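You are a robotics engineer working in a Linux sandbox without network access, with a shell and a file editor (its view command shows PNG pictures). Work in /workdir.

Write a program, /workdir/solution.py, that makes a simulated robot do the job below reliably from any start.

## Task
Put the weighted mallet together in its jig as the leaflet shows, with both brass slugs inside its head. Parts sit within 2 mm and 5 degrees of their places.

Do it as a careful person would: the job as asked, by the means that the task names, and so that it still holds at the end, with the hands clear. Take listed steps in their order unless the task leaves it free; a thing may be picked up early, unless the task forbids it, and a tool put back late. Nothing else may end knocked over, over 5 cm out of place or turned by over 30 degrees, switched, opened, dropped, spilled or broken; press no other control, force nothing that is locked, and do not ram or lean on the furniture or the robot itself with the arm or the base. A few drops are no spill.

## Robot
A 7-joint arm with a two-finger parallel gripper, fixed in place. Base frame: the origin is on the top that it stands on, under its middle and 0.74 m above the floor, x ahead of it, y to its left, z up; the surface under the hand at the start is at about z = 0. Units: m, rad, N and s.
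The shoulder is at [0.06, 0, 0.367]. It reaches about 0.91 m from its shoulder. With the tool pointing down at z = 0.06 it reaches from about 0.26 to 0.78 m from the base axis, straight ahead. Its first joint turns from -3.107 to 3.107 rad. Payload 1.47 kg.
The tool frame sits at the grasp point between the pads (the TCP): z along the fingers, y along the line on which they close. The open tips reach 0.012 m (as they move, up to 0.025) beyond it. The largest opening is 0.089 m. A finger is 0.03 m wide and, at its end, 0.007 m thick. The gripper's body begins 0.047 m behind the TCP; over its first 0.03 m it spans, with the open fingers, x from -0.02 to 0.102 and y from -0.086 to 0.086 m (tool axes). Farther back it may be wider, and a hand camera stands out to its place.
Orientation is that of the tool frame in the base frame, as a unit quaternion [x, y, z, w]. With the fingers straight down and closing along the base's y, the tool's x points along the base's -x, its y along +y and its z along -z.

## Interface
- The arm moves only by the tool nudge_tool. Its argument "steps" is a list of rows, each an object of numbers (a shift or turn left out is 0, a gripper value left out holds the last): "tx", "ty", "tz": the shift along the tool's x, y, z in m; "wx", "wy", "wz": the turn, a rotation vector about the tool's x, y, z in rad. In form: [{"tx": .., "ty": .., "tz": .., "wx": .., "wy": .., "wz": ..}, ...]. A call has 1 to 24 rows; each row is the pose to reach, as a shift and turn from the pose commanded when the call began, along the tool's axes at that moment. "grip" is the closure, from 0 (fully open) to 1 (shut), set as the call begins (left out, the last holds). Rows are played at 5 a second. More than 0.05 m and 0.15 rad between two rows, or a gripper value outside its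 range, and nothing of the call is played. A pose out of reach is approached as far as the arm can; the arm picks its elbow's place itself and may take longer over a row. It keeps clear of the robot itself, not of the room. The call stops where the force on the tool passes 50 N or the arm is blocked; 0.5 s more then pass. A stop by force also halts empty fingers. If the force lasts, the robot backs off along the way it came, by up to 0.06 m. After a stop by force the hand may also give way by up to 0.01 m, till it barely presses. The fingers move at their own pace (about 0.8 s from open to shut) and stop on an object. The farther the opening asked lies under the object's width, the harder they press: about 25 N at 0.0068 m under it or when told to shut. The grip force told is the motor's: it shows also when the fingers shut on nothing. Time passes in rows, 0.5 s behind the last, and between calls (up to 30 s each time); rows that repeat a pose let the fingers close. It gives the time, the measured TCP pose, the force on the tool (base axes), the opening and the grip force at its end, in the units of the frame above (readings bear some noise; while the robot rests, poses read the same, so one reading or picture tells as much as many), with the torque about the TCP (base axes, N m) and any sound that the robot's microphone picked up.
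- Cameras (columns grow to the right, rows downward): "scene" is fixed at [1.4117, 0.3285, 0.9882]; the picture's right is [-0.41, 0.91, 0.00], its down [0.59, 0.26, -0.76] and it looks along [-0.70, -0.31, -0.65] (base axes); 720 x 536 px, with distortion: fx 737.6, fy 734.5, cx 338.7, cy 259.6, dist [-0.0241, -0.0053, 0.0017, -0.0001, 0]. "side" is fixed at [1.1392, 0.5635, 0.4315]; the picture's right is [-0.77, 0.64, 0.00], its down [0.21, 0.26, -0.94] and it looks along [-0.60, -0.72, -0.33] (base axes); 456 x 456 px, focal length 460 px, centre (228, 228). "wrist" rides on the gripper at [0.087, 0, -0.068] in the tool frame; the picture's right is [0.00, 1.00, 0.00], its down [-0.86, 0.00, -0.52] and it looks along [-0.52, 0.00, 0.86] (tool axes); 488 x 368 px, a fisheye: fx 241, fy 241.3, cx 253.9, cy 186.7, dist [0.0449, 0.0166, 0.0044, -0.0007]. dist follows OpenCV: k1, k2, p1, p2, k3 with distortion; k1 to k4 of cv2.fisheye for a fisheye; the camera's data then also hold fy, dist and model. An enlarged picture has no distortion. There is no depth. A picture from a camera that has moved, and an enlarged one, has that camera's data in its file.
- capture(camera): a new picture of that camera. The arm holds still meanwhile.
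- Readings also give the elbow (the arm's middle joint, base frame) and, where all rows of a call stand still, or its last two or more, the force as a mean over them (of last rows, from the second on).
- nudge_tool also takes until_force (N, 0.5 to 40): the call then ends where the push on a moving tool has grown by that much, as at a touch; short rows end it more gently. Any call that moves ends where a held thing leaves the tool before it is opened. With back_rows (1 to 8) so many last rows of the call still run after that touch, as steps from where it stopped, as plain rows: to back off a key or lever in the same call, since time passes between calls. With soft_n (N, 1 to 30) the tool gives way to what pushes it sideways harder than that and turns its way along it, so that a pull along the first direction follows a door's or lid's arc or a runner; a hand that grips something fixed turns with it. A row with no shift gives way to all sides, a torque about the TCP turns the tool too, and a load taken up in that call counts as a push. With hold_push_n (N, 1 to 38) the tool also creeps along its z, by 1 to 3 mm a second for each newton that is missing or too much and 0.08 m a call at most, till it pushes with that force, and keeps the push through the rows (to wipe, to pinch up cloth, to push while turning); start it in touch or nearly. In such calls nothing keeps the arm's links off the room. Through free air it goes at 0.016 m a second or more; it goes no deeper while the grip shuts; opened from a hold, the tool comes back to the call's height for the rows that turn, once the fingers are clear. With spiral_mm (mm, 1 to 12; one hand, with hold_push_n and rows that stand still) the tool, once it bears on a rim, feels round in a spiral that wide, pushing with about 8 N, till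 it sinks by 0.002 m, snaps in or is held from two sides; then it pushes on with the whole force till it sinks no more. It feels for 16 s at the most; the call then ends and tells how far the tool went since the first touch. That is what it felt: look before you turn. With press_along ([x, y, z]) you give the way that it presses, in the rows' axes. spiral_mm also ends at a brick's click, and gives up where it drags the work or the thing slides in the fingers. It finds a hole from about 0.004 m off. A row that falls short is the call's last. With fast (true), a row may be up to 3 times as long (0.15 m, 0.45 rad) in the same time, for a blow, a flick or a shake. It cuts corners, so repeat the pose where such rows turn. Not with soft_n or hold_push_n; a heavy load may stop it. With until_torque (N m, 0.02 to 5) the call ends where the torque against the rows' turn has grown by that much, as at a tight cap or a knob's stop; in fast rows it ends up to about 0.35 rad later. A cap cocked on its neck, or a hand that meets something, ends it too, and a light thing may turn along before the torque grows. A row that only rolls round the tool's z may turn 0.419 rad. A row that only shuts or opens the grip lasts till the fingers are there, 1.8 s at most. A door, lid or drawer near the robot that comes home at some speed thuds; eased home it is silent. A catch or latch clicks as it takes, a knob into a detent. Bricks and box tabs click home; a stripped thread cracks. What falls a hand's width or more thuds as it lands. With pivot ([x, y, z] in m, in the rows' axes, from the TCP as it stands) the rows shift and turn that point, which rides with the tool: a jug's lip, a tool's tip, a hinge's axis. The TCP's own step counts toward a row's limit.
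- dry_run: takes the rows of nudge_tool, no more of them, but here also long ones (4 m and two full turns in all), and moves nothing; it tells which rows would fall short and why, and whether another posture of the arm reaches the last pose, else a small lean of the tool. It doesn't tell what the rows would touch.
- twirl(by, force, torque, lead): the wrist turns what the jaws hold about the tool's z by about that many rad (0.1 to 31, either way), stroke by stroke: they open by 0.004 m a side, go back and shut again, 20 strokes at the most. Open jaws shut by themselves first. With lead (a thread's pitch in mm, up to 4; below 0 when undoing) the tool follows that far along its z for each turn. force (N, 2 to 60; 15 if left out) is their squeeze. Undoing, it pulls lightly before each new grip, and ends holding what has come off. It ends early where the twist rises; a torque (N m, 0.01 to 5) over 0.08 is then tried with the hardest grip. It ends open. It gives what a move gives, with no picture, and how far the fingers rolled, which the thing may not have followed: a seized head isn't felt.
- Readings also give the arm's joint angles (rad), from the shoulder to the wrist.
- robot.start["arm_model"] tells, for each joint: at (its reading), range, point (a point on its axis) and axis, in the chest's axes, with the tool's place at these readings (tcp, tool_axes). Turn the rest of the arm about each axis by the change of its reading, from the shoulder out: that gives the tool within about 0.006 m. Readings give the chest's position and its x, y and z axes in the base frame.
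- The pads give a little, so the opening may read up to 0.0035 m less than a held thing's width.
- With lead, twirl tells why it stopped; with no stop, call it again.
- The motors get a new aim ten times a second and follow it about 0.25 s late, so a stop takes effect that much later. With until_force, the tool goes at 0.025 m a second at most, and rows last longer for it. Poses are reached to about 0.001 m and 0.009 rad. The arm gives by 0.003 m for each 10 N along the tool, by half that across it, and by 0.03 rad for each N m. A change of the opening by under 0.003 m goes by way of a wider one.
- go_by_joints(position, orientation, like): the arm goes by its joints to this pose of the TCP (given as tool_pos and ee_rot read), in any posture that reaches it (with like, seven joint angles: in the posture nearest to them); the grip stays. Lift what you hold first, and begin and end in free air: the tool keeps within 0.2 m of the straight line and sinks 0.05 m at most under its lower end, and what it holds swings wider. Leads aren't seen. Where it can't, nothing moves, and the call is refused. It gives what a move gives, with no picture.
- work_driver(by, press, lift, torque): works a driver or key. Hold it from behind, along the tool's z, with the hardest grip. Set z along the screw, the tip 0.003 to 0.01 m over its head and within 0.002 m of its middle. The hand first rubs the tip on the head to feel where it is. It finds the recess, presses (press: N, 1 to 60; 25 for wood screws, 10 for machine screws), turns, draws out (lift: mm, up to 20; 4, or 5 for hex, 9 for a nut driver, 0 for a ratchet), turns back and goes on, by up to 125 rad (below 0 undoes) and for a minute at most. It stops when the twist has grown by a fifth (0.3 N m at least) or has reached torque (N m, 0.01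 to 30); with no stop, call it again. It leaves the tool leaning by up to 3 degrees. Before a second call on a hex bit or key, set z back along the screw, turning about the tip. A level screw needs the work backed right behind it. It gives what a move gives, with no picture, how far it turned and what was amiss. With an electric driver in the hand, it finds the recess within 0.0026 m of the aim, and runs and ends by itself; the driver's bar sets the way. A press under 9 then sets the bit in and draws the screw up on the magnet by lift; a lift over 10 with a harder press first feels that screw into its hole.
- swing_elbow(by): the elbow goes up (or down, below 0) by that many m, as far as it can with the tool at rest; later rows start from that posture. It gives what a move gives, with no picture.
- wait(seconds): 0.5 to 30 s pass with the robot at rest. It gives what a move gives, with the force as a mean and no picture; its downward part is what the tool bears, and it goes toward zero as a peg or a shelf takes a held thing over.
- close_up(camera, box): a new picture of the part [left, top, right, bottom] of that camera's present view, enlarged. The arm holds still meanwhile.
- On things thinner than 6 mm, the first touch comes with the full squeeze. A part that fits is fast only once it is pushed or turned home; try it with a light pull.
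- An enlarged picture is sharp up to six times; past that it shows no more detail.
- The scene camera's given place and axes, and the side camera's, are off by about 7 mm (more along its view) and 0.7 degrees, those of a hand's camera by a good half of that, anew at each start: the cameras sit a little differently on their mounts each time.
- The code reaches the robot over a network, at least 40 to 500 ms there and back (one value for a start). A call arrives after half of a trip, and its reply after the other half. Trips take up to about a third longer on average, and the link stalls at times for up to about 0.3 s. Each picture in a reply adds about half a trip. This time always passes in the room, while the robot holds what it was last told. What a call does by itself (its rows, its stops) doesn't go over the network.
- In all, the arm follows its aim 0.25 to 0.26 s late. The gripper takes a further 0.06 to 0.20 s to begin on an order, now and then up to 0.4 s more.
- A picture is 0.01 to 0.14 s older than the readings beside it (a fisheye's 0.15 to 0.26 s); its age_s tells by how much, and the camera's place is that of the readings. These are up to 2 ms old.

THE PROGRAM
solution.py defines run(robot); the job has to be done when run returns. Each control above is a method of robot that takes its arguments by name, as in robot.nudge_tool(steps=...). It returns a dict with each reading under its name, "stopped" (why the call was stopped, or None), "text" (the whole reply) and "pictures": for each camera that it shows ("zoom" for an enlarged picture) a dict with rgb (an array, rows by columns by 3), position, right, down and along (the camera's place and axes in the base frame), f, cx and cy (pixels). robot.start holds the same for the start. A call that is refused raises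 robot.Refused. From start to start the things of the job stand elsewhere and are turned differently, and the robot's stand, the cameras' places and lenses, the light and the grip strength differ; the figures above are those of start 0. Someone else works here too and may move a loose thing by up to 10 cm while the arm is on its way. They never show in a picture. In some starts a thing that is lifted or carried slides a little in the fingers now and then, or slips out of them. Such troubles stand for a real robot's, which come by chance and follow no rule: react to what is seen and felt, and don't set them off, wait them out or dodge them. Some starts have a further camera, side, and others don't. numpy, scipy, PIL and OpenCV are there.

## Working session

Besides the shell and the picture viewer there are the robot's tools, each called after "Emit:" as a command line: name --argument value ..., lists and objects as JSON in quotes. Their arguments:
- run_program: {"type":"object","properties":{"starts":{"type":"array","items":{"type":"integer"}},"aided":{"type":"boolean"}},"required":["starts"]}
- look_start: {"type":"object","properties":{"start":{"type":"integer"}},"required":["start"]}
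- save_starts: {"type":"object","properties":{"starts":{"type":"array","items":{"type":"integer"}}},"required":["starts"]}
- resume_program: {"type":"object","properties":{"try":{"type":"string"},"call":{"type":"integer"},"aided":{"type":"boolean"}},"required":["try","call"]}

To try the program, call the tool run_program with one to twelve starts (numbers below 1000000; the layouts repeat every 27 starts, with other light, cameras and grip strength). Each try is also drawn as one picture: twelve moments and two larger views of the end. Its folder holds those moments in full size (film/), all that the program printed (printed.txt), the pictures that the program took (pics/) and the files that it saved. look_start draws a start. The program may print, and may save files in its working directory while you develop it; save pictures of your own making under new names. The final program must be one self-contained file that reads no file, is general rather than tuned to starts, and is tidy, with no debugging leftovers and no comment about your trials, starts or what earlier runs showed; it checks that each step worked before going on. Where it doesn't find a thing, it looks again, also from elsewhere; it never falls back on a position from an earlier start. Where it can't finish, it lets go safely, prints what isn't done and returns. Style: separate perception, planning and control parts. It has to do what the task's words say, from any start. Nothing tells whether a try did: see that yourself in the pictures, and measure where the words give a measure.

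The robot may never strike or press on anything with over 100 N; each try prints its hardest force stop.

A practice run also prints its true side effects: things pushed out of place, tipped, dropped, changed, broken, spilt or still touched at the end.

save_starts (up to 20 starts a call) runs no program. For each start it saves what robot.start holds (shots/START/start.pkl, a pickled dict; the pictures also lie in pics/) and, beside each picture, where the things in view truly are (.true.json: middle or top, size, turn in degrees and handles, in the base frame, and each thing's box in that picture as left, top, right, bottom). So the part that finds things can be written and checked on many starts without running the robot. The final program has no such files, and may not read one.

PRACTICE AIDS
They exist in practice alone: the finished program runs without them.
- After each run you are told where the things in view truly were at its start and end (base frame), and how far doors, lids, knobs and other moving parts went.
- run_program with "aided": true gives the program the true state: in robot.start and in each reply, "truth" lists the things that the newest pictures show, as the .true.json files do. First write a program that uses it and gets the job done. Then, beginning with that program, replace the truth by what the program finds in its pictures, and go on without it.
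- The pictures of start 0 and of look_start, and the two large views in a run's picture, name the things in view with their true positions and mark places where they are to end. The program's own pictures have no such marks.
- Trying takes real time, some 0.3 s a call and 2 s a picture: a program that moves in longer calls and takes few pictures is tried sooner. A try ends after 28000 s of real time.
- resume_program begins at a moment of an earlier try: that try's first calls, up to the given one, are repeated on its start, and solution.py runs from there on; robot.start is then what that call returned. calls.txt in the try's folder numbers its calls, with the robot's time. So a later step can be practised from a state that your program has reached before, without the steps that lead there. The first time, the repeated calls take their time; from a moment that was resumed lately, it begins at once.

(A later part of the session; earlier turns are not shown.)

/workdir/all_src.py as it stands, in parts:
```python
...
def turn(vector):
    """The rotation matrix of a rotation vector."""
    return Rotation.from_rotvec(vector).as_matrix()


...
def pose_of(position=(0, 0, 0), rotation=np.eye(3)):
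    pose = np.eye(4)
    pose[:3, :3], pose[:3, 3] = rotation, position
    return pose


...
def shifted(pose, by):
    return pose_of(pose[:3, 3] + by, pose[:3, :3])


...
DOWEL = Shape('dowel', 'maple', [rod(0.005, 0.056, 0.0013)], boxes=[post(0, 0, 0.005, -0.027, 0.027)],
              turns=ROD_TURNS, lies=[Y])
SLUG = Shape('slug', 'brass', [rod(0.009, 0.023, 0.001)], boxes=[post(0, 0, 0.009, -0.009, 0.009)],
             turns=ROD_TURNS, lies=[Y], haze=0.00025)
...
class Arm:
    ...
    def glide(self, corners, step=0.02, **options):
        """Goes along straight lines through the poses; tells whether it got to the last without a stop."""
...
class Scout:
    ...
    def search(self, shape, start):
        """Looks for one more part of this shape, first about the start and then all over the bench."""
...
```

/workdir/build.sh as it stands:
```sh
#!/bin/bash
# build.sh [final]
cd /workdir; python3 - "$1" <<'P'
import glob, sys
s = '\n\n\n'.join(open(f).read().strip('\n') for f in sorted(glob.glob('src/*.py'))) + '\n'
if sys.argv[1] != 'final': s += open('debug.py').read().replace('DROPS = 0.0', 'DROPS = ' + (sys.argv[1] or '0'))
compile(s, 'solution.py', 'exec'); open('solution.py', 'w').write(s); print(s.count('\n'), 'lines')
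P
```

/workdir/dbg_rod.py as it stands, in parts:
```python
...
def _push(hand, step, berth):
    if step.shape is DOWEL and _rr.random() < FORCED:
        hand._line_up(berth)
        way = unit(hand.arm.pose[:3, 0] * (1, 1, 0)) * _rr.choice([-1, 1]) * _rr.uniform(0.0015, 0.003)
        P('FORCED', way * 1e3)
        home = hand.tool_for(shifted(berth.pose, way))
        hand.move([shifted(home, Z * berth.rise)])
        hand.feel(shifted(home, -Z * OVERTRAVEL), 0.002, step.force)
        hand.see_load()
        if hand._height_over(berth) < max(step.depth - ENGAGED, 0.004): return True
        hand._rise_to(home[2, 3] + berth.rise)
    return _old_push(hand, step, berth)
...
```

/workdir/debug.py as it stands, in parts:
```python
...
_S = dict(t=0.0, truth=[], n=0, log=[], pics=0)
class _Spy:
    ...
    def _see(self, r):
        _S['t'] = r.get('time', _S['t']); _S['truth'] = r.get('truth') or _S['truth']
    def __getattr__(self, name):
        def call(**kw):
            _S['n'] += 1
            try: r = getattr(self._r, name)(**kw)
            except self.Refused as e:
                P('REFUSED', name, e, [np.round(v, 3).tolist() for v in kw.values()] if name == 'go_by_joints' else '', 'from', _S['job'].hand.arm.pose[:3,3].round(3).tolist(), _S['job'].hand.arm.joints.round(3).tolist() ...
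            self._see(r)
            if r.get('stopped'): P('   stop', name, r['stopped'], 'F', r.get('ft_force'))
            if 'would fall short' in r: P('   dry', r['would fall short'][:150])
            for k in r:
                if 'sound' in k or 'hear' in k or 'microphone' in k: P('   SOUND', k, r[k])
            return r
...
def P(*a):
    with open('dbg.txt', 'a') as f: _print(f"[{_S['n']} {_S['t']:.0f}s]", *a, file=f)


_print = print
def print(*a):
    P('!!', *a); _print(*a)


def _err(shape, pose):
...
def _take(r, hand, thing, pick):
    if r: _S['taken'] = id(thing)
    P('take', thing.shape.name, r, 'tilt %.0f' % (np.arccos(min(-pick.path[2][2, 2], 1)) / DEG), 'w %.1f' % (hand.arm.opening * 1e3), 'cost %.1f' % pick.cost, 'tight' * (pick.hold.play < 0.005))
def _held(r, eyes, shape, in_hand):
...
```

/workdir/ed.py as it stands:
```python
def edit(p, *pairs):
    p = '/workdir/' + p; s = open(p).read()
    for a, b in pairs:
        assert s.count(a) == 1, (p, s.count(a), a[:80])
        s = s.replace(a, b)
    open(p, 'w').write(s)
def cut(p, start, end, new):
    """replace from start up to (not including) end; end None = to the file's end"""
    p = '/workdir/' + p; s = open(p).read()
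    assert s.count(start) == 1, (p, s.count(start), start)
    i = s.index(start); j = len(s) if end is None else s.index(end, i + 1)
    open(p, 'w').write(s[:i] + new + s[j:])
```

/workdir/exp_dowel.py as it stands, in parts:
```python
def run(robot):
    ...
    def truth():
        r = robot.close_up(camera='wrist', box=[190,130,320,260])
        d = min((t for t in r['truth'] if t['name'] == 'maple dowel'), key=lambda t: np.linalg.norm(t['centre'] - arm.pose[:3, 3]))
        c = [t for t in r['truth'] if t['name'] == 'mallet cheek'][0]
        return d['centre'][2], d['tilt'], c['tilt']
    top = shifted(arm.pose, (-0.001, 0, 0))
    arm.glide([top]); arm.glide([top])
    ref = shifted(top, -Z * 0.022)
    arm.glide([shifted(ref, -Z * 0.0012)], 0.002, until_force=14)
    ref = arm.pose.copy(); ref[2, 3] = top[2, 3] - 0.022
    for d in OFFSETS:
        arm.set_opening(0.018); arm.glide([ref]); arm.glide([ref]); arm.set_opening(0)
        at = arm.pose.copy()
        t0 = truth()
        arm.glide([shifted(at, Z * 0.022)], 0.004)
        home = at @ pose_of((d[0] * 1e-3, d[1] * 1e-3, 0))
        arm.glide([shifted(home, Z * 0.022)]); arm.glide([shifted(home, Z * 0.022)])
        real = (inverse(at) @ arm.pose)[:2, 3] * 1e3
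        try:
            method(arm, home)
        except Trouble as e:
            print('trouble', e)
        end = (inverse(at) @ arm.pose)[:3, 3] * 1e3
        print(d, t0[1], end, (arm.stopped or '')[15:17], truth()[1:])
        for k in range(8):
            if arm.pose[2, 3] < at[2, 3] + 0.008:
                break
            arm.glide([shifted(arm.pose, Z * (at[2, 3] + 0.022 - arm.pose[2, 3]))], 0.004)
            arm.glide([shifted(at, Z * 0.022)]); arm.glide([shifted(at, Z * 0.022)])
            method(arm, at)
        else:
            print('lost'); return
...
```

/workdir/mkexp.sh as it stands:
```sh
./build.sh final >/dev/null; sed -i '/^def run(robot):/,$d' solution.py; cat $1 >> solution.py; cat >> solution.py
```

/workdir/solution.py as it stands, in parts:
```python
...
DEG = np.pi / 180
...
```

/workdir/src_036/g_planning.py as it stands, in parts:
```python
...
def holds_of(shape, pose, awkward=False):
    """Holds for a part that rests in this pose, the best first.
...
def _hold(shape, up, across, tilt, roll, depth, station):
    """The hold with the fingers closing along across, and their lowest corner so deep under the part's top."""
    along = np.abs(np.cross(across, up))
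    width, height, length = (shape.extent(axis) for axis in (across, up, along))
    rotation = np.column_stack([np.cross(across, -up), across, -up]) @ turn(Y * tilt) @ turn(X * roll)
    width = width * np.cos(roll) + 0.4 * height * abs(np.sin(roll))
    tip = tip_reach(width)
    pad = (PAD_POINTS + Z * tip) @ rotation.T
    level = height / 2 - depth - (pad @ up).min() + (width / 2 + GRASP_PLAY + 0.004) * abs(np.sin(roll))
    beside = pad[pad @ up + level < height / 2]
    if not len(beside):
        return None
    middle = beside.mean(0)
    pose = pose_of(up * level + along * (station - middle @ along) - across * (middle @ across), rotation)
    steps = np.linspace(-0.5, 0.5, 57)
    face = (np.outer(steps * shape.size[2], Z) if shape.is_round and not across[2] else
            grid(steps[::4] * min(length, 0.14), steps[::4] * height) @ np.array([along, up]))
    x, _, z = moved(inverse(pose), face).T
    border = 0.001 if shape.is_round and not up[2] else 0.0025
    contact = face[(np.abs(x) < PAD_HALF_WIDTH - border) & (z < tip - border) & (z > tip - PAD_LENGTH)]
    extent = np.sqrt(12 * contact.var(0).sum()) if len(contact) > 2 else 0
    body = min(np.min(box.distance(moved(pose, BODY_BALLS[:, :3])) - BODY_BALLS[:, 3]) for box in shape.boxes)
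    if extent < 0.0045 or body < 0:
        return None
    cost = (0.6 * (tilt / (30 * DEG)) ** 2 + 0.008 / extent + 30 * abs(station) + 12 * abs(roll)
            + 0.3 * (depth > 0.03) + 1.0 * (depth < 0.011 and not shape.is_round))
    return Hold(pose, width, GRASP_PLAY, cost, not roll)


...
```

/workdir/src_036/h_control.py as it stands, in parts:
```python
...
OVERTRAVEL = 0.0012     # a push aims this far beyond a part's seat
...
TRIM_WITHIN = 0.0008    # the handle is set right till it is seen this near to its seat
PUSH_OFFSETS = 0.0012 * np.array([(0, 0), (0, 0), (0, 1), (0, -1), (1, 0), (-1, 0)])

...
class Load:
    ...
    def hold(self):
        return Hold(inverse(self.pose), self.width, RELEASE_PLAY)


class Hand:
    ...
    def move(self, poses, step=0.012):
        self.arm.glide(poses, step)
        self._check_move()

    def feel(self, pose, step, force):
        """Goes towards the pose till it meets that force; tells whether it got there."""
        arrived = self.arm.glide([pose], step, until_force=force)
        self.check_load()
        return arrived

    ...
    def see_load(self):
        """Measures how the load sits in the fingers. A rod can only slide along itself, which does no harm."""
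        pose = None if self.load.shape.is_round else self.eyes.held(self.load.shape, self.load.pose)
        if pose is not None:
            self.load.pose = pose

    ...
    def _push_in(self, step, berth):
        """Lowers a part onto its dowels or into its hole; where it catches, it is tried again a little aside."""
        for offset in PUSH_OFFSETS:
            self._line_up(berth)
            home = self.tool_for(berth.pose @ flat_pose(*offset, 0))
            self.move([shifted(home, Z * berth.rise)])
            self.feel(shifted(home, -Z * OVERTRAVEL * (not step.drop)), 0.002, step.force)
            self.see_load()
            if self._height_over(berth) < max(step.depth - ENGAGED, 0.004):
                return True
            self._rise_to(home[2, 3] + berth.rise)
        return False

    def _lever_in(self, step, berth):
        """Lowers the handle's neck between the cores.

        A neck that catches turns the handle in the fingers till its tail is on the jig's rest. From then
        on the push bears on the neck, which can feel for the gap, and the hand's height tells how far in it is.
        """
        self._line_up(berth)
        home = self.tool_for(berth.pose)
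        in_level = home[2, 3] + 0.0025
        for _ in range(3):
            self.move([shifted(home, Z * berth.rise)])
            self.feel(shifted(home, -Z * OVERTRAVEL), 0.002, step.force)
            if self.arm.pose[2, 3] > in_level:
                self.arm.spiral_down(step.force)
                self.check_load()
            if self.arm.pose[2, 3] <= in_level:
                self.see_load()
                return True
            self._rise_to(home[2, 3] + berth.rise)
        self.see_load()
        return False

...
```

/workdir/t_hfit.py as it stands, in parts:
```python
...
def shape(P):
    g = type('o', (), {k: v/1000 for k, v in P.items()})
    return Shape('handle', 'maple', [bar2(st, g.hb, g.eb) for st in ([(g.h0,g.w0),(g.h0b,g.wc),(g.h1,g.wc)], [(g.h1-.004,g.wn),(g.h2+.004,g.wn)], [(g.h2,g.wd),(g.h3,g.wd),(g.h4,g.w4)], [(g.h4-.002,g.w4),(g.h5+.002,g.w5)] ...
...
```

View /workdir/v/tv.png

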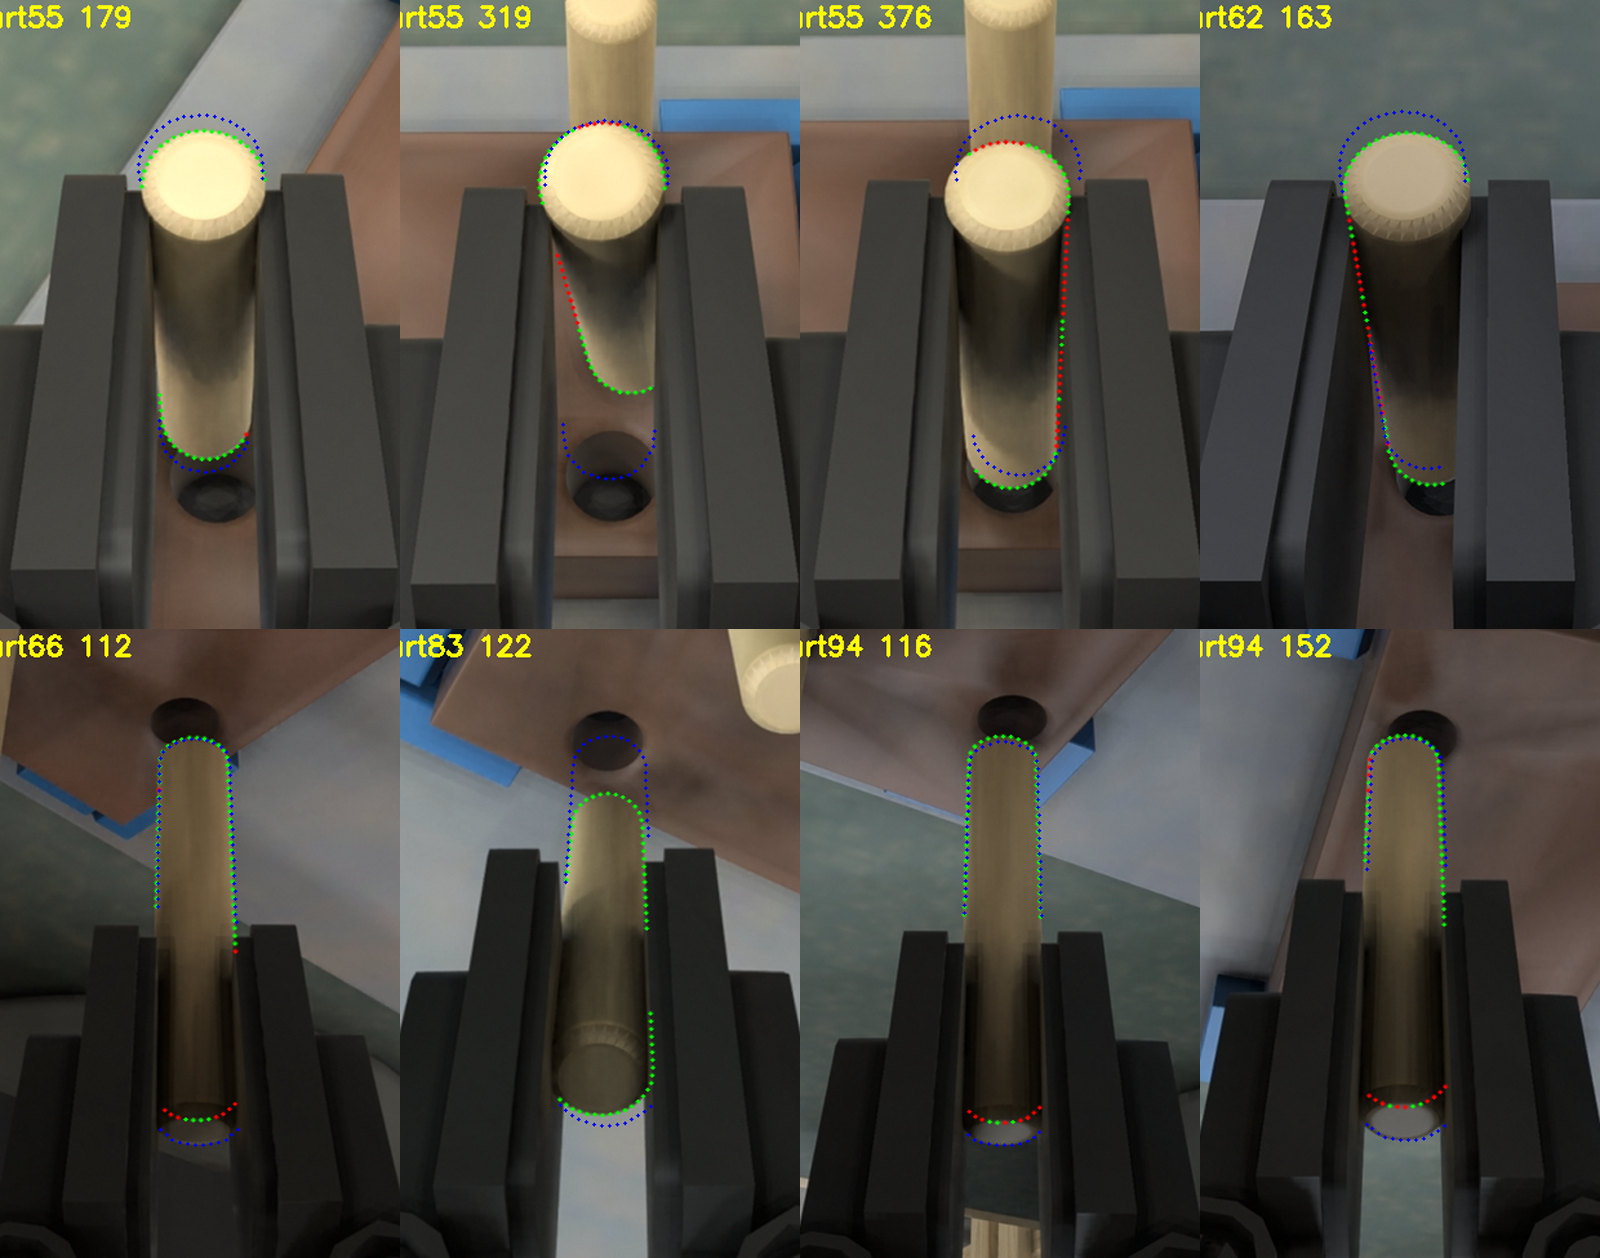

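```bash
cd /workdir; python3 - <<'EOF'
from ed import edit
edit('src/g_planning.py',
("""            + 0.3 * (depth > 0.03) + 1.0 * (depth < 0.011 and not shape.is_round))""",
 """            + 1.0 * (depth < 0.011 and shape is not SLUG))"""))
edit('src/h_control.py',
("""            self.move([shifted(home, Z * berth.rise)])
            self.feel(shifted(home, -Z * OVERTRAVEL * (not step.drop)), 0.002, step.force)
            self.see_load()
""","""            self._push(step, home, berth.rise)
"""),
("""    def _lever_in(self, step, berth):""","""    def _push(self, step, home, rise):
        \"\"\"One push from above. A dowel that catches turns in the fingers, so it is eased into the hole's mouth.\"\"\"
        self.move([shifted(home, Z * rise)])
        if step.shape is not DOWEL or self.feel(shifted(home, Z * step.depth / 2), 0.001, step.force / 2):
            self.feel(shifted(home, -Z * OVERTRAVEL * (not step.drop)), 0.002, step.force)
        self.see_load()

    def _lever_in(self, step, berth):"""))
edit('dbg_rod.py',
("""        hand.move([shifted(home, Z * berth.rise)])
        hand.feel(shifted(home, -Z * OVERTRAVEL), 0.002, step.force)
        hand.see_load()
""","""        hand._push(step, home, berth.rise)
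"""))
edit('debug.py',("'cost %.1f' % pick.cost,","'cost %.1f' % pick.cost, 'at', pick.hold.pose[:3, 3] * 1e3,"))
EOF
python3 - <<'EOF'
from dev import *
for pose in (pose_of((0.5,0,0.033)), pose_of((0.5,0,0.005),turn(Y*np.pi/2))):
    for h in holds_of(DOWEL,pose)[:14]: print(h.pose[:3,3]*1e3, np.round(h.pose[:3,2],2), round(h.cost,2))
    print()
EOF
```

```text
[-0.      0.     20.8544] [ 0.  0. -1.] 0.27
[-1.3404  0.     23.0815] [ 0.17  0.   -0.98] 0.35
[ 1.3404  0.     23.0815] [-0.17  0.   -0.98] 0.35
[-0.      0.     31.8544] [ 0.  0. -1.] 0.42
[ 6.      0.     20.8544] [ 0.  0. -1.] 0.45
[-6.      0.     20.8544] [ 0.  0. -1.] 0.45
[ 4.6596  0.     23.0815] [ 0.17  0.   -0.98] 0.52
[-4.6596  0.     23.0815] [-0.17  0.   -0.98] 0.52
[-1.8996  0.     34.0815] [ 0.17  0.   -0.98] 0.54
[ 1.8996  0.     34.0815] [-0.17  0.   -0.98] 0.54
[-7.3404  0.     23.0815] [ 0.17  0.   -0.98] 0.54
[ 7.3404  0.     23.0815] [-0.17  0.   -0.98] 0.54
[-2.7375  0.     24.4858] [ 0.34  0.   -0.94] 0.56
[ 2.7375  0.     24.4858] [-0.34  0.   -0.94] 0.56

[-21.1544   0.       0.    ] [1. 0. 0.] 1.29
[-23.3815  -0.      -1.6742] [0.98 0.   0.17] 1.6
[-23.3815   0.       1.6742] [ 0.98  0.   -0.17] 1.6
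[-21.1544  -0.     -16.    ] [1. 0. 0.] 1.78
[-21.1544   0.      16.    ] [1. 0. 0.] 1.79
[-23.3815   0.      14.3258] [0.98 0.   0.17] 2.08
[-23.3815  -0.     -17.6742] [0.98 0.   0.17] 2.08
[-23.3815   0.      17.6742] [ 0.98  0.   -0.17] 2.08
[-23.3815  -0.     -14.3258] [ 0.98  0.   -0.17] 2.08
[-24.7858  -0.      -1.5185] [0.94 0.   0.34] 2.27
[-24.7858   0.       1.5185] [ 0.94  0.   -0.34] 2.27
[-24.7858   0.      14.4815] [0.94 0.   0.34] 2.75
[-24.7858   0.      17.5185] [ 0.94  0.   -0.34] 2.75
[-24.7858  -0.     -14.4815] [ 0.94  0.   -0.34] 2.75
```

```bash
cd /workdir; python3 - <<'EOF'
from ed import edit
edit('src/g_planning.py',
("""    cost = (0.6 * (tilt / (30 * DEG)) ** 2 + 0.008 / extent + 30 * abs(station) + 12 * abs(roll)
            + 1.0 * (depth < 0.011 and shape is not SLUG))""",
 """    cost = (0.6 * (tilt / (30 * DEG)) ** 2 + 0.008 / extent + 30 * abs(station) + 12 * abs(roll)
            + 1.0 * (depth < 0.011 and not shape.is_round) + 0.5 * (depth < 0.03 and shape is DOWEL))"""))
EOF
./build.sh 0; cat dbg_rod.py >> solution.py; echo "LOGROD, FORCED = True, 1.0" >> solution.py
```

```text
2627 lines
```

Emit:
run_program --starts '[83,61,62,94,55,66]' --aided true

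```text
start 83: the program ran to its end; ended at 224 s after 174 calls; force stops 0; side effects: none; picture: runs/046_start83/film.png
truly, at the start (base frame, m): mallet cheek middle [0.733, -0.176, 0.008], turned -33.0 degrees; mallet cheek middle [0.778, -0.356, 0.008], turned 18.0 degrees; mallet core middle [0.737, -0.456, 0.012], turned 151.0 degrees; brass slug middle [0.585, 0.015, 0.012], turned 79.0 degrees; mallet core middle [0.633, -0.333, 0.012], turned 61.0 degrees; brass slug middle [0.233, 0.272, 0.012], turned 13.0 degrees; maple dowel middle [0.448, 0.11, 0.033], turned 141.0 degrees; maple dowel middle [0.415, 0.136, 0.033], turned 141.0 degrees; maple dowel middle [0.383, 0.162, 0.033], turned 141.0 degrees; maple dowel middle [0.35, 0.189, 0.033], turned 141.0 degrees; mallet handle middle [0.591, -0.466, 0.012], turned 124.0 degrees; dowel rack middle [0.399, 0.149, 0.011], turned 141.0 degrees; mallet leaflet middle [0.247, -0.355, 0.133], turned 135.0 degrees
truly, at the end (base frame, m): mallet cheek middle [0.527, -0.208, 0.02], turned -45.0 degrees; mallet cheek middle [0.778, -0.356, 0.008], turned 18.0 degrees; mallet core middle [0.737, -0.456, 0.012], turned 151.0 degrees; brass slug middle [0.585, 0.015, 0.012], turned 79.0 degrees; mallet core middle [0.633, -0.333, 0.012], turned 61.0 degrees; brass slug middle [0.233, 0.272, 0.012], turned 13.0 degrees; maple dowel middle [0.567, -0.194, 0.04], turned 104.0 degrees; maple dowel middle [0.541, -0.168, 0.04], turned 104.0 degrees; maple dowel middle [0.512, -0.248, 0.04], turned 91.0 degrees; maple dowel middle [0.486, -0.222, 0.04], turned 74.0 degrees; mallet handle middle [0.591, -0.466, 0.012], turned 124.0 degrees; mallet leaflet middle [0.247, -0.355, 0.133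], turned 135.0 degrees
The mallet is put together.

start 61: the program ran to its end; ended at 285 s after 232 calls; force stops 0; side effects: none; picture: runs/046_start61/film.png
truly, at the start (base frame, m): mallet cheek middle [0.636, -0.329, 0.008], turned 35.0 degrees; mallet cheek middle [0.557, -0.444, 0.008], turned -178.0 degrees; mallet core middle [0.635, -0.532, 0.012], turned 124.0 degrees; brass slug middle [0.149, -0.118, 0.012], turned -174.0 degrees; mallet core middle [0.375, -0.596, 0.012], turned -120.0 degrees; brass slug middle [0.237, -0.37, 0.012], turned -48.0 degrees; maple dowel middle [0.287, 0.07, 0.033], turned 117.0 degrees; maple dowel middle [0.267, 0.107, 0.033], turned 117.0 degrees; maple dowel middle [0.248, 0.144, 0.033], turned 117.0 degrees; maple dowel middle [0.229, 0.182, 0.033], turned 117.0 degrees; mallet handle middle [0.465, -0.53, 0.012], turned 132.0 degrees; mallet leaflet middle [0.086, -0.414, 0.133], turned 138.0 degrees
truly, at the end (base frame, m): mallet cheek middle [0.636, -0.329, 0.008], turned 35.0 degrees; mallet cheek middle [0.385, -0.279, 0.02], turned 135.0 degrees; mallet core middle [0.635, -0.532, 0.012], turned 124.0 degrees; brass slug middle [0.149, -0.118, 0.012], turned -174.0 degrees; mallet core middle [0.375, -0.596, 0.012], turned -120.0 degrees; brass slug middle [0.237, -0.37, 0.012], turned -48.0 degrees; maple dowel middle [0.425, -0.265, 0.04], turned 179.0 degrees; maple dowel middle [0.399, -0.239, 0.04], turned 138.0 degrees; maple dowel middle [0.371, -0.32, 0.04], turned 135.0 degrees; maple dowel middle [0.344, -0.294, 0.04], turned 90.0 degrees; mallet handle middle [0.465, -0.53, 0.012], turned 132.0 degrees
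The mallet is put together.

start 62: the program ran to its end; ended at 259 s after 201 calls; force stops 0; side effects: none; picture: runs/046_start62/film.png
truly, at the start (base frame, m): mallet cheek middle [0.412, 0.393, 0.008], turned 32.0 degrees; mallet cheek middle [0.577, 0.385, 0.008], turned -126.0 degrees; mallet core middle [0.652, 0.477, 0.012], turned -6.0 degrees; brass slug middle [0.26, 0.143, 0.012], turned -34.0 degrees; mallet core middle [0.779, 0.366, 0.012], turned -165.0 degrees; brass slug middle [0.147, 0.082, 0.012], turned -167.0 degrees; maple dowel middle [0.297, -0.127, 0.033], turned -144.0 degrees; maple dowel middle [0.263, -0.151, 0.033], turned -144.0 degrees; maple dowel middle [0.229, -0.176, 0.033], turned -144.0 degrees; maple dowel middle [0.195, -0.2, 0.033], turned -144.0 degrees; mallet handle middle [0.685, 0.133, 0.012], turned 38.0 degrees
truly, at the end (base frame, m): mallet cheek middle [0.412, 0.393, 0.008], turned 32.0 degrees; mallet cheek middle [0.491, 0.173, 0.02], turned -135.0 degrees; mallet core middle [0.652, 0.477, 0.012], turned -6.0 degrees; brass slug middle [0.26, 0.143, 0.012], turned -34.0 degrees; mallet core middle [0.779, 0.366, 0.012], turned -165.0 degrees; brass slug middle [0.147, 0.082, 0.012], turned -167.0 degrees; maple dowel middle [0.477, 0.213, 0.04], turned 164.0 degrees; maple dowel middle [0.451, 0.187, 0.04], turned -147.0 degrees; maple dowel middle [0.531, 0.159, 0.04], turned 165.0 degrees; maple dowel middle [0.505, 0.132, 0.04], turned 179.0 degrees; mallet handle middle [0.685, 0.133, 0.012], turned 38.0 degrees; mallet leaflet middle [0.694, -0.11, 0.133], turned -133.0 degrees; dowel rack middle [0.245, -0.165, 0.011], turned -145.0 degrees
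The mallet is put together.

start 94: the program ran to its end; ended at 257 s after 190 calls; force stops 0; side effects: none; picture: runs/046_start94/film.png
truly, at the start (base frame, m): mallet cheek middle [0.442, 0.164, 0.008], turned -121.0 degrees; mallet cheek middle [0.5, 0.379, 0.008], turned 6.0 degrees; mallet core middle [0.293, 0.355, 0.012], turned -69.0 degrees; brass slug middle [0.349, -0.177, 0.012], turned -18.0 degrees; mallet core middle [0.709, 0.202, 0.012], turned 85.0 degrees; maple dowel middle [0.098, -0.233, 0.033], turned -153.0 degrees; maple dowel middle [0.061, -0.252, 0.033], turned -153.0 degrees; maple dowel middle [0.023, -0.271, 0.033], turned -153.0 degrees; maple dowel middle [-0.014, -0.29, 0.033], turned -153.0 degrees; mallet handle middle [0.628, 0.031, 0.012], turned 174.0 degrees; mallet leaflet middle [0.457, -0.28, 0.133], turned -141.0 degrees
truly, at the end (base frame, m): mallet cheek middle [0.349, 0.032, 0.02], turned -135.0 degrees; mallet cheek middle [0.5, 0.379, 0.008], turned 6.0 degrees; mallet core middle [0.293, 0.355, 0.012], turned -69.0 degrees; brass slug middle [0.349, -0.177, 0.012], turned -18.0 degrees; mallet core middle [0.709, 0.202, 0.012], turned 85.0 degrees; brass slug middle [-0.139, -0.185, 0.012], turned 129.0 degrees; maple dowel middle [0.335, 0.072, 0.04], turned -90.0 degrees; maple dowel middle [0.309, 0.046, 0.04], turned -90.0 degrees; maple dowel middle [0.389, 0.018, 0.04], turned -90.0 degrees; maple dowel middle [0.363, -0.009, 0.04], turned -60.0 degrees; mallet handle middle [0.628, 0.031, 0.012], turned 174.0 degrees; mallet leaflet middle [0.457, -0.28, 0.133], turned -141.0 degrees
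The mallet is put together.

start 55: the program ran to its end; ended at 327 s after 211 calls; force stops 0; side effects: none; picture: runs/046_start55/film.png
truly, at the start (base frame, m): mallet cheek middle [0.476, 0.446, 0.008], turned 75.0 degrees; mallet cheek middle [0.775, 0.293, 0.008], turned -50.0 degrees; mallet core middle [0.627, 0.398, 0.012], turned 37.0 degrees; brass slug middle [0.316, 0.093, 0.012], turned 91.0 degrees; mallet core middle [0.627, 0.311, 0.012], turned 155.0 degrees; brass slug middle [0.135, 0.336, 0.012], turned 18.0 degrees; maple dowel middle [0.316, 0.424, 0.033], turned -159.0 degrees; maple dowel middle [0.277, 0.408, 0.033], turned -159.0 degrees; maple dowel middle [0.238, 0.393, 0.033], turned -159.0 degrees; maple dowel middle [0.199, 0.378, 0.033], turned -159.0 degrees; mallet handle middle [0.754, 0.14, 0.012], turned -171.0 degrees; dowel rack middle [0.257, 0.401, 0.011], turned -159.0 degrees
truly, at the end (base frame, m): mallet cheek middle [0.52, 0.225, 0.02], turned 0.0 degrees; mallet cheek middle [0.775, 0.293, 0.008], turned -50.0 degrees; mallet core middle [0.627, 0.398, 0.012], turned 37.0 degrees; brass slug middle [0.316, 0.093, 0.012], turned 91.0 degrees; mallet core middle [0.627, 0.311, 0.012], turned 155.0 degrees; brass slug middle [0.135, 0.336, 0.012], turned 18.0 degrees; maple dowel middle [0.538, 0.264, 0.04], turned 165.0 degrees; maple dowel middle [0.501, 0.264, 0.04], turned 164.0 degrees; maple dowel middle [0.538, 0.187, 0.04], turned 148.0 degrees; maple dowel middle [0.501, 0.187, 0.04], turned 152.0 degrees; mallet handle middle [0.754, 0.14, 0.012], turned -171.0 degrees; mallet leaflet middle [0.423, -0.039, 0.133], turned 178.0 degrees
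The mallet is put together.

start 66: the program ran to its end; ended at 311 s after 210 calls; force stops 0; side effects: none; picture: runs/046_start66/film.png
truly, at the start (base frame, m): mallet cheek middle [0.148, 0.315, 0.008], turned -49.0 degrees; mallet cheek middle [0.032, 0.49, 0.008], turned -18.0 degrees; mallet core middle [0.156, 0.5, 0.012], turned 163.0 degrees; brass slug middle [-0.028, -0.174, 0.012], turned -162.0 degrees; mallet core middle [0.245, 0.521, 0.012], turned 63.0 degrees; brass slug middle [0.164, -0.161, 0.012], turned -62.0 degrees; maple dowel middle [0.289, -0.199, 0.033], turned -101.0 degrees; maple dowel middle [0.281, -0.24, 0.033], turned -101.0 degrees; maple dowel middle [0.273, -0.282, 0.033], turned -101.0 degrees; maple dowel middle [0.265, -0.323, 0.033], turned -101.0 degrees; mallet handle middle [0.343, 0.554, 0.012], turned 91.0 degrees; mallet leaflet middle [0.541, 0.074, 0.133], turned -82.0 degrees
truly, at the end (base frame, m): mallet cheek middle [0.224, 0.17, 0.02], turned -90.0 degrees; mallet cheek middle [0.032, 0.49, 0.008], turned -18.0 degrees; mallet core middle [0.156, 0.5, 0.012], turned 163.0 degrees; brass slug middle [-0.028, -0.174, 0.012], turned -162.0 degrees; mallet core middle [0.245, 0.521, 0.012], turned 63.0 degrees; brass slug middle [0.164, -0.161, 0.012], turned -62.0 degrees; maple dowel middle [0.186, 0.188, 0.04], turned -45.0 degrees; maple dowel middle [0.186, 0.151, 0.04], turned -44.0 degrees; maple dowel middle [0.263, 0.188, 0.04], turned -58.0 degrees; maple dowel middle [0.263, 0.151, 0.04], turned -75.0 degrees; mallet handle middle [0.343, 0.554, 0.012], turned 91.0 degrees; mallet leaflet middle [0.541, 0.074, 0.133], turned -82.0 degrees
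The mallet is put together.
```

```bash
cd /workdir; cat > t_rodsum.py <<'EOF'
import sys,glob,re
for d in sorted(glob.glob(f'runs/{sys.argv[1]}_*')):
    out=''
    for l in open(d+'/dbg.txt'):
        if 'take dowel' in l: out+='\n  '+' '.join(re.sub(r'[\[\]]','',l).split()[4:])+' |'
        elif 'FORCED' in l: out+=' F'
        elif 'stop nudge' in l and out: out+=' s'+re.search(r'row (\d+)',l).group(1)
        elif 'rod z' in l:
            z=float(l.split('rod z')[1].split()[0]); t=int(l.split()[-1]); t=min(t,180-t)
            if z<58: out+=f'(z{z:.0f} t{t})'
        elif '!!' in l and 'together' not in l: out+=' !!'+l.split(':')[-1].strip()[:30]
    print(d,out)
EOF
python3 t_rodsum.py 046
```

```text
runs/046_start55 
  True tilt 0 w 10.1 cost 0.2 at -0. 0. 20.9 | F s11(z56 t0)(z40 t0)
  True tilt 0 w 10.2 cost 0.2 at -0. 0. 20.9 | F(z40 t0)
  True tilt 0 w 10.2 cost 0.2 at -0. 0. 20.9 | F(z40 t0)
  True tilt 0 w 9.9 cost 0.3 at -0. 0. 20.9 | F s9(z57 t0) s13(z54 t0) s12(z54 t0) s11(z55 t0) s11(z56 t0)(z41 t0)
runs/046_start61 
  True tilt 10 w 10.0 cost 1.3 at -1.3 0. 23.1 | F s11(z56 t0) s13(z54 t0) s12(z54 t0)(z40 t0)
  True tilt 10 w 10.2 cost 1.3 at -1.3 0. 23.1 | F s11(z54 t0) s14(z53 t0) s12(z54 t0)(z40 t0)
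  True tilt 10 w 9.9 cost 1.4 at -1.3 0. 23.1 | F s14(z54 t0) s13(z54 t0) s12(z54 t0)(z40 t0)
  True tilt 10 w 10.1 cost 1.3 at -1.3 0. 23.1 | F(z40 t0)
runs/046_start62 
  True tilt 10 w 10.1 cost 0.7 at -1.3 0. 23.1 | F s11(z56 t0)(z41 t0)
  True tilt 10 w 10.1 cost 1.0 at -1.3 0. 23.1 | F s11(z56 t0) s12(z55 t0)(z40 t0)
  True tilt 10 w 10.2 cost 1.2 at -1.3 0. 23.1 | F s13(z54 t0)(z40 t0)
  True tilt 10 w 9.7 cost 1.3 at -1.3 0. 23.1 | F s13(z54 t0)(z40 t0)
runs/046_start66 
  True tilt 20 w 9.8 cost 0.5 at -2.7 0. 24.5 | F s11(z54 t1)(z40 t0)
  True tilt 20 w 10.1 cost 0.5 at -2.7 0. 24.5 | F s12(z54 t1)(z40 t1)
  True tilt 10 w 10.0 cost 0.5 at -1.3 0. 23.1 | F s11(z54 t0) s13(z54 t0) s11(z54 t0) s11(z55 t0)(z40 t0)
  True tilt 10 w 10.1 cost 0.5 at -1.3 0. 23.1 | F(z40 t0)
runs/046_start83 
  True tilt 0 w 9.7 cost 0.3 at -0. 0. 20.9 | F(z40 t0)
  True tilt 0 w 9.8 cost 0.4 at -0. 0. 20.9 | F(z40 t0)
  True tilt 0 w 10.0 cost 0.6 at -0. 0. 20.9 | F s11(z56 t0)(z40 t0)
  True tilt 0 w 9.7 cost 0.7 at -0. 0. 20.9 | F(z40 t1)
runs/046_start94 
  True tilt 20 w 9.7 cost 0.7 at -2.7 0. 24.5 | F s9(z55 t0) s12(z54 t0)(z40 t0)
  True tilt 20 w 10.1 cost 0.6 at -2.7 0. 24.5 | F(z40 t0)
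  True tilt 10 w 10.1 cost 0.9 at -1.3 0. 23.1 | F(z40 t1)
  True tilt 10 w 9.8 cost 0.6 at -1.3 0. 23.1 | F(z40 t0)
```

```bash
cd /workdir; grep -n "take dowel\|FORCED" runs/046_start55/dbg.txt | head -4; cp exp_dowel.py exp_dowel2.py; python3 - <<'EOF'
s=open('exp_dowel2.py').read()
s=s.replace("ref[2, 3] = top[2, 3] - 0.022","ref[2, 3] = top[2, 3] - 0.033")
s=s.replace("print(d, t0[1], end, (arm.stopped or '')[15:17], truth()[1:])","print(d[0], '%.1f %.1f %.0f' % tuple(end), (arm.stopped or '')[15:17], 't', truth()[1], end='; ')")
open('exp_dowel2.py','w').write(s)
EOF
./mkexp.sh exp_dowel2.py <<'EOF'
OFFSETS=[(s*x,0) for x in (1,1.5,2,2.5,3,1,1.5,2,2.5,3,1,1.5,2) for s in (1,-1)]
def method(arm, home):
    arm.glide([shifted(home, -Z * 0.0012)], 0.002, until_force=14)
EOF
```

```text
21:[89 136s] take dowel True tilt 0 w 10.1 cost 0.2 at [-0.   0.  20.9] 
24:[94 142s] FORCED [2.3 1.3 0. ]
32:[118 180s] take dowel True tilt 0 w 10.2 cost 0.2 at [-0.   0.  20.9] 
35:[123 187s] FORCED [-1.3 -0.8 -0. ]
```

Emit:
resume_program --try "036_start83" --call 108 --aided true

```text
start 83: the program ran to its end; ended at 516 s after 315 calls; force stops 0; side effects: ml dowel1 is still touched; picture: runs/047_start83/film.png
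truly, at the start (base frame, m): mallet cheek middle [0.733, -0.176, 0.008], turned -33.0 degrees; mallet cheek middle [0.778, -0.356, 0.008], turned 18.0 degrees; mallet core middle [0.737, -0.456, 0.012], turned 151.0 degrees; brass slug middle [0.585, 0.015, 0.012], turned 79.0 degrees; mallet core middle [0.633, -0.333, 0.012], turned 61.0 degrees; brass slug middle [0.233, 0.272, 0.012], turned 13.0 degrees; maple dowel middle [0.448, 0.11, 0.033], turned 141.0 degrees; maple dowel middle [0.415, 0.136, 0.033], turned 141.0 degrees; maple dowel middle [0.383, 0.162, 0.033], turned 141.0 degrees; maple dowel middle [0.35, 0.189, 0.033], turned 141.0 degrees; mallet handle middle [0.591, -0.466, 0.012], turned 124.0 degrees; dowel rack middle [0.399, 0.149, 0.011], turned 141.0 degrees; mallet leaflet middle [0.247, -0.355, 0.133], turned 135.0 degrees
truly, at the end (base frame, m): mallet cheek middle [0.526, -0.208, 0.02], turned -45.0 degrees; mallet cheek middle [0.778, -0.356, 0.008], turned 18.0 degrees; mallet core middle [0.737, -0.456, 0.012], turned 151.0 degrees; brass slug middle [0.585, 0.015, 0.012], turned 79.0 degrees; mallet core middle [0.633, -0.333, 0.012], turned 61.0 degrees; brass slug middle [0.233, 0.272, 0.012], turned 13.0 degrees; maple dowel middle [0.567, -0.194, 0.04], turned 102.0 degrees; maple dowel middle [0.54, -0.168, 0.04], turned 104.0 degrees; maple dowel middle [0.383, 0.162, 0.033], turned 141.0 degrees; maple dowel middle [0.35, 0.189, 0.033], turned 141.0 degrees; mallet handle middle [0.591, -0.466, 0.012], turned 124.0 degrees; mallet leaflet middle [0.247, -0.355, 0.133], turned 135.0 degrees; dowel rack middle [0.399, 0.149, 0.011], turned 141.0 degrees
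1 1.1 -0.8 0  t 0; -1 -0.9 0.2 -1  t 0; 1.5 2.3 0.4 -13 9: t 1; -1.5 -0.3 0.1 0  t 0; 2 2.5 0.2 -14 7: t 1; -2 -1.0 0.1 -2  t 1; 2.5 2.6 0.1 -15 8: t 2; -2.5 -0.3 0.3 -0  t 1; 3 3.9 1.6 -15 8: t 2; -3 -3.4 0.2 -16 9: t 4; 1 1.7 -0.1 -8 11 t 0; -1 0.1 0.5 -2  t 9; 1.5 2.3 0.5 -17 8: t 8; -1.5 -0.4 -0.9 0  t 0; 2 3.3 0.7 -15 9: t 3; -2 -0.1 -0.1 0  t 1; 2.5 4.0 -0.9 -15 9: t 4; -2.5 -0.5 -0.4 -0  t 1; 3 3.4 -0.0 -16 8: t 1; -3 -1.9 0.9 -16 9: t 5; 1 2.2 0.4 -13 9: t 1; -1 -0.7 1.0 0  t 1; 1.5 2.1 0.5 -14 9: t 1; -1.5 -0.6 -0.7 1  t 0; 2 2.7 0.6 -13 9: t 3; -2 -0.6 0.2 0  t 0;
```

```bash
cd /workdir; ./mkexp.sh exp_dowel2.py <<'EOF'
OFFSETS=[(s*x,0) for x in (1,1.5,2,2.5,3,1,1.5,2,2.5,3,1,1.5,2) for s in (1,-1)]
def method(arm, home):
    way=[shifted(home, Z * (0.022 - 0.00195 * k)) @ pose_of(rotation=turn(Z * 0.05 * (-1) ** k * (k < 7))) for k in range(1, 8)]
    if arm.glide(way, 0.00125, until_force=7):
        arm.glide([shifted(home, -Z * 0.0012)], 0.002, until_force=14)
EOF
```

```text
(no output)
```

Emit:
resume_program --try "036_start83" --call 108 --aided true

```text
start 83: the program ran to its end; ended at 596 s after 345 calls; force stops 0; side effects: ml dowel1 is still touched; picture: runs/048_start83/film.png
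truly, at the start (base frame, m): mallet cheek middle [0.733, -0.176, 0.008], turned -33.0 degrees; mallet cheek middle [0.778, -0.356, 0.008], turned 18.0 degrees; mallet core middle [0.737, -0.456, 0.012], turned 151.0 degrees; brass slug middle [0.585, 0.015, 0.012], turned 79.0 degrees; mallet core middle [0.633, -0.333, 0.012], turned 61.0 degrees; brass slug middle [0.233, 0.272, 0.012], turned 13.0 degrees; maple dowel middle [0.448, 0.11, 0.033], turned 141.0 degrees; maple dowel middle [0.415, 0.136, 0.033], turned 141.0 degrees; maple dowel middle [0.383, 0.162, 0.033], turned 141.0 degrees; maple dowel middle [0.35, 0.189, 0.033], turned 141.0 degrees; mallet handle middle [0.591, -0.466, 0.012], turned 124.0 degrees; dowel rack middle [0.399, 0.149, 0.011], turned 141.0 degrees; mallet leaflet middle [0.247, -0.355, 0.133], turned 135.0 degrees
truly, at the end (base frame, m): mallet cheek middle [0.526, -0.208, 0.02], turned -45.0 degrees; mallet cheek middle [0.778, -0.356, 0.008], turned 18.0 degrees; mallet core middle [0.737, -0.456, 0.012], turned 151.0 degrees; brass slug middle [0.585, 0.015, 0.012], turned 79.0 degrees; mallet core middle [0.633, -0.333, 0.012], turned 61.0 degrees; brass slug middle [0.233, 0.272, 0.012], turned 13.0 degrees; maple dowel middle [0.567, -0.194, 0.04], turned 101.0 degrees; maple dowel middle [0.54, -0.168, 0.04], turned 105.0 degrees; maple dowel middle [0.383, 0.162, 0.033], turned 141.0 degrees; maple dowel middle [0.35, 0.189, 0.033], turned 141.0 degrees; mallet handle middle [0.591, -0.466, 0.012], turned 124.0 degrees; mallet leaflet middle [0.247, -0.355, 0.133], turned 135.0 degrees; dowel rack middle [0.399, 0.149, 0.011], turned 141.0 degrees
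1 1.6 0.5 0  t 0; -1 -0.3 -0.2 -0  t 0; 1.5 1.7 -0.2 -14 12 t 0; -1.5 -1.5 -0.3 -0  t 1; 2 3.0 -0.0 -15 11 t 0; -2 -0.6 1.0 0  t 0; 2.5 1.7 0.1 -0  t 0; -2.5 -3.3 0.8 -16 12 t 0;    retries 3
3 2.4 -1.0 -15 13 t 0; -3 -1.3 -0.2 -1  t 0; 1 1.8 -0.1 -14 11 t 0;    retries 2
-1 -0.0 0.0 0  t 0; 1.5 1.4 0.5 -14 11 t 0; -1.5 -0.3 0.3 1  t 0; 2 2.9 0.3 -15 12 t 1; -2 -0.7 -0.2 -0  t 0; 2.5 2.0 -0.5 -14 13 t 0; -2.5 -1.0 0.5 0  t 1; 3 3.2 0.6 -15 11 t 0; -3 -2.9 -0.3 -1  t 4; 1 1.2 -0.2 0  t 1; -1 -0.6 -0.9 0  t 0; 1.5 1.2 0.6 -14 12 t 0; -1.5 -1.6 0.1 -0  t 0; 2 2.4 -1.2 -14 10 t 0; -2 -1.0 -0.0 0  t 1;
```

```bash
cd /workdir; ./mkexp.sh exp_dowel2.py <<'EOF'
OFFSETS=[(s*x,0) for x in (1,1.5,2,2.5,3,1,1.5,2,2.5,3,1,1.5,2) for s in (1,-1)]
def method(arm, home):
    if arm.glide([shifted(home, Z * 0.008)], 0.001, until_force=7):
        arm.glide([shifted(home, -Z * 0.0012)], 0.002, until_force=14)
EOF
```

```text
(no output)
```

Emit:
resume_program --try "036_start83" --call 108 --aided true

```text
start 83: the program ran to its end; ended at 599 s after 345 calls; force stops 0; side effects: ml dowel1 is still touched; picture: runs/049_start83/film.png
truly, at the start (base frame, m): mallet cheek middle [0.733, -0.176, 0.008], turned -33.0 degrees; mallet cheek middle [0.778, -0.356, 0.008], turned 18.0 degrees; mallet core middle [0.737, -0.456, 0.012], turned 151.0 degrees; brass slug middle [0.585, 0.015, 0.012], turned 79.0 degrees; mallet core middle [0.633, -0.333, 0.012], turned 61.0 degrees; brass slug middle [0.233, 0.272, 0.012], turned 13.0 degrees; maple dowel middle [0.448, 0.11, 0.033], turned 141.0 degrees; maple dowel middle [0.415, 0.136, 0.033], turned 141.0 degrees; maple dowel middle [0.383, 0.162, 0.033], turned 141.0 degrees; maple dowel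 middle [0.35, 0.189, 0.033], turned 141.0 degrees; mallet handle middle [0.591, -0.466, 0.012], turned 124.0 degrees; dowel rack middle [0.399, 0.149, 0.011], turned 141.0 degrees; mallet leaflet middle [0.247, -0.355, 0.133], turned 135.0 degrees
truly, at the end (base frame, m): mallet cheek middle [0.526, -0.208, 0.02], turned -45.0 degrees; mallet cheek middle [0.778, -0.356, 0.008], turned 18.0 degrees; mallet core middle [0.737, -0.456, 0.012], turned 151.0 degrees; brass slug middle [0.585, 0.015, 0.012], turned 79.0 degrees; mallet core middle [0.633, -0.333, 0.012], turned 61.0 degrees; brass slug middle [0.233, 0.272, 0.012], turned 13.0 degrees; maple dowel middle [0.567, -0.194, 0.04], turned 101.0 degrees; maple dowel middle [0.54, -0.168, 0.04], turned 104.0 degrees; maple dowel middle [0.383, 0.162, 0.033], turned 141.0 degrees; maple dowel middle [0.35, 0.189, 0.033], turned 141.0 degrees; mallet handle middle [0.591, -0.466, 0.012], turned 124.0 degrees; mallet leaflet middle [0.247, -0.355, 0.133], turned 135.0 degrees; dowel rack middle [0.399, 0.149, 0.011], turned 141.0 degrees
1 0.9 -0.1 -0  t 0; -1 -0.6 0.1 -0  t 0; 1.5 2.0 -0.1 0  t 0; -1.5 -1.0 1.0 -0  t 0; 2 2.5 0.7 -15 10 t 0; -2 -0.6 -0.0 0  t 0; 2.5 1.0 -0.2 -14 12 t 0; -2.5 -3.2 0.8 -16 12 t 0; 3 3.7 0.1 -16 11 t 0; -3 -1.3 0.5 -1  t 2; 1 1.0 0.6 0  t 0; -1 -1.0 0.2 -0  t 0; 1.5 2.0 0.8 -14 12 t 0; -1.5 -0.5 0.8 -14 15 t 0;    retries 2
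2 1.7 -0.5 -14 13 t 0; -2 -1.3 0.6 0  t 1; 2.5 2.7 0.0 -15 11 t 0; -2.5 -0.4 0.0 -0  t 1; 3 4.1 1.2 -16 11 t 0; -3 -1.2 -0.4 -14 14 t 0; 1 0.8 0.5 -13 14 t 0; -1 -1.0 -0.2 1  t 0; 1.5 1.1 0.2 -14 12 t 0; -1.5 -0.7 0.1 0  t 1; 2 2.9 0.3 -16 10 t 0; -2 -1.3 -0.1 -0  t 1;
```

```bash
cd /workdir; cp src_036/c_vision.py src/c_vision.py; python3 - <<'EOF'
from ed import edit
edit('src/h_control.py',
("PUSH_OFFSETS = 0.0012 * np.array([(0, 0), (0, 0), (0, 1), (0, -1), (1, 0), (-1, 0)])",
 "PUSH_OFFSETS = 0.0012 * np.array([(0, 0)] * 3 + [(0, 1), (0, -1), (1, 0), (-1, 0), (1, 1), (-1, -1), (1, -1), (-1, 1)])"))
edit('debug.py',
("            self._see(r)\n            if r.get('stopped')","            self._see(r); _S['text'] = r.get('text', ''); _S['kw'] = kw\n            if r.get('stopped')"),
("    P('!!', *a); _print(*a)","    P('!!', *a); _print(*a)\n    if 'fell short' in a[0]: P('TEXT', _S['text'].replace('\\n', ' | '), {k: v if k != 'steps' else (len(v), {n: round(x, 4) for n, x in v[-1].items()}) for k, v in _S['kw'].items()})"))
EOF
for r in 036_start84 036_start85 034_start16; do ./show.sh $r 150 | grep -B7 -A4 "fell short"; echo; done
```

```text
277 442s release at 9.4 -243.5 16. F -0.3 -0.8 0.7
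283 450s scan wrist cpu 0.1 +handle0.62 0.042 e-0.5 0.1 0. 
284 450s measure True sup 1.00 n 264 e -0.5 -0.1 0. 
290 462s take handle True tilt 0 w 27.5 cost 0.3 
294 466s held sup 0.97 n 208 0.8 0.2 0.2 10.8 e -0.7 0.3 -0.2
298 468s held sup 0.96 n 207 -0.2 0. 0.2 1.1 e -0. 0.2 -0.5
300 473s stop row 12 F 0.4 0.1 1.3
302 492s !! handle: the arm fell short of its aim
307 496s held sup 0.98 n 225 -0.3 -0.1 -3.1 121.5 e -0.1 0.3 0.2
311 500s held sup 0.95 n 229 0.1 0.1 -0.3 -1.8 e 0.2 -0.4 0.3
315 503s held sup 0.95 n 228 0.3 -0.1 0.1 2.4 e 0.1 -0.5 0.4
317 508s stop row 13 F -0.4 0.2 0.3

191 310s seated core True sup 0.93 n 294 0.3 -0.9 0.2 0.9 -0.2 1.6
196 320s measure True sup 0.99 n 363 e -0.4 -0.1 -0. 
202 332s take core True tilt 30 w 47.9 cost 1.2 
206 338s held sup 0.99 n 140 -1. 0.2 0.2 0. e 0.2 0.3 0.8
209 339s held sup 0.93 n 150 -0.3 0.3 0.1 -0.5 e -0.2 -0.2 0.3
213 347s held sup 0.91 n 140 0.2 -0.1 -0.2 1.9 e -0.1 -0.2 0.5
217 352s release at -0.8 39.1 40.6 F -0.4 1. 7.6
219 356s !! left core: the arm fell short of its aim
225 362s seated core True sup 0.96 n 274 -0.6 -0.2 -0.3 -1.5 0.7 1.6
231 376s measure True sup 0.90 n 115 e -0.7 -0.2 -0.5
237 388s take slug True tilt 30 w 17.7 cost 0.7 
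244 400s release at -0.3 -38.1 51.6 F 0. 0.4 -0.2

187 264s seated core True sup 0.94 n 293 -0.1 -0.1 -0.5 -0.3 0. 7.7
193 275s measure True sup 0.99 n 363 e 0.2 1.2 0. 
199 285s take core True tilt 30 w 48.0 cost 1.0 
203 291s held sup 1.00 n 141 0.6 -0. -0.9 0.3 e 0.7 0.5 0.5
206 292s held sup 0.93 n 147 -0. -0.2 0.1 -1.1 e -0.2 -0.2 -0. 
210 300s held sup 0.93 n 136 0.2 -0.2 -0.1 4.2 e 0.1 0.7 0.4
214 304s release at 0.1 39.2 40.4 F 2.7 1.8 9.4
216 308s !! left core: the arm fell short of its aim
222 313s suspects wrist core 0.45 -0.277
235 328s fallen core True sup 0.72 n 622 jig 0.4 38.9 40.5 tilt 1 e -0.1 0.6 0.5 true tilt 0 cpu 3.4
239 337s scan wrist cpu 0.1 +core0.47 -0.263 e-0.1 0.6 0.5
240 337s measure True sup 0.89 n 291 e -0.1 0. 0.5
```

```bash
cd /workdir; ./build.sh 0
```

```text
2626 lines
```

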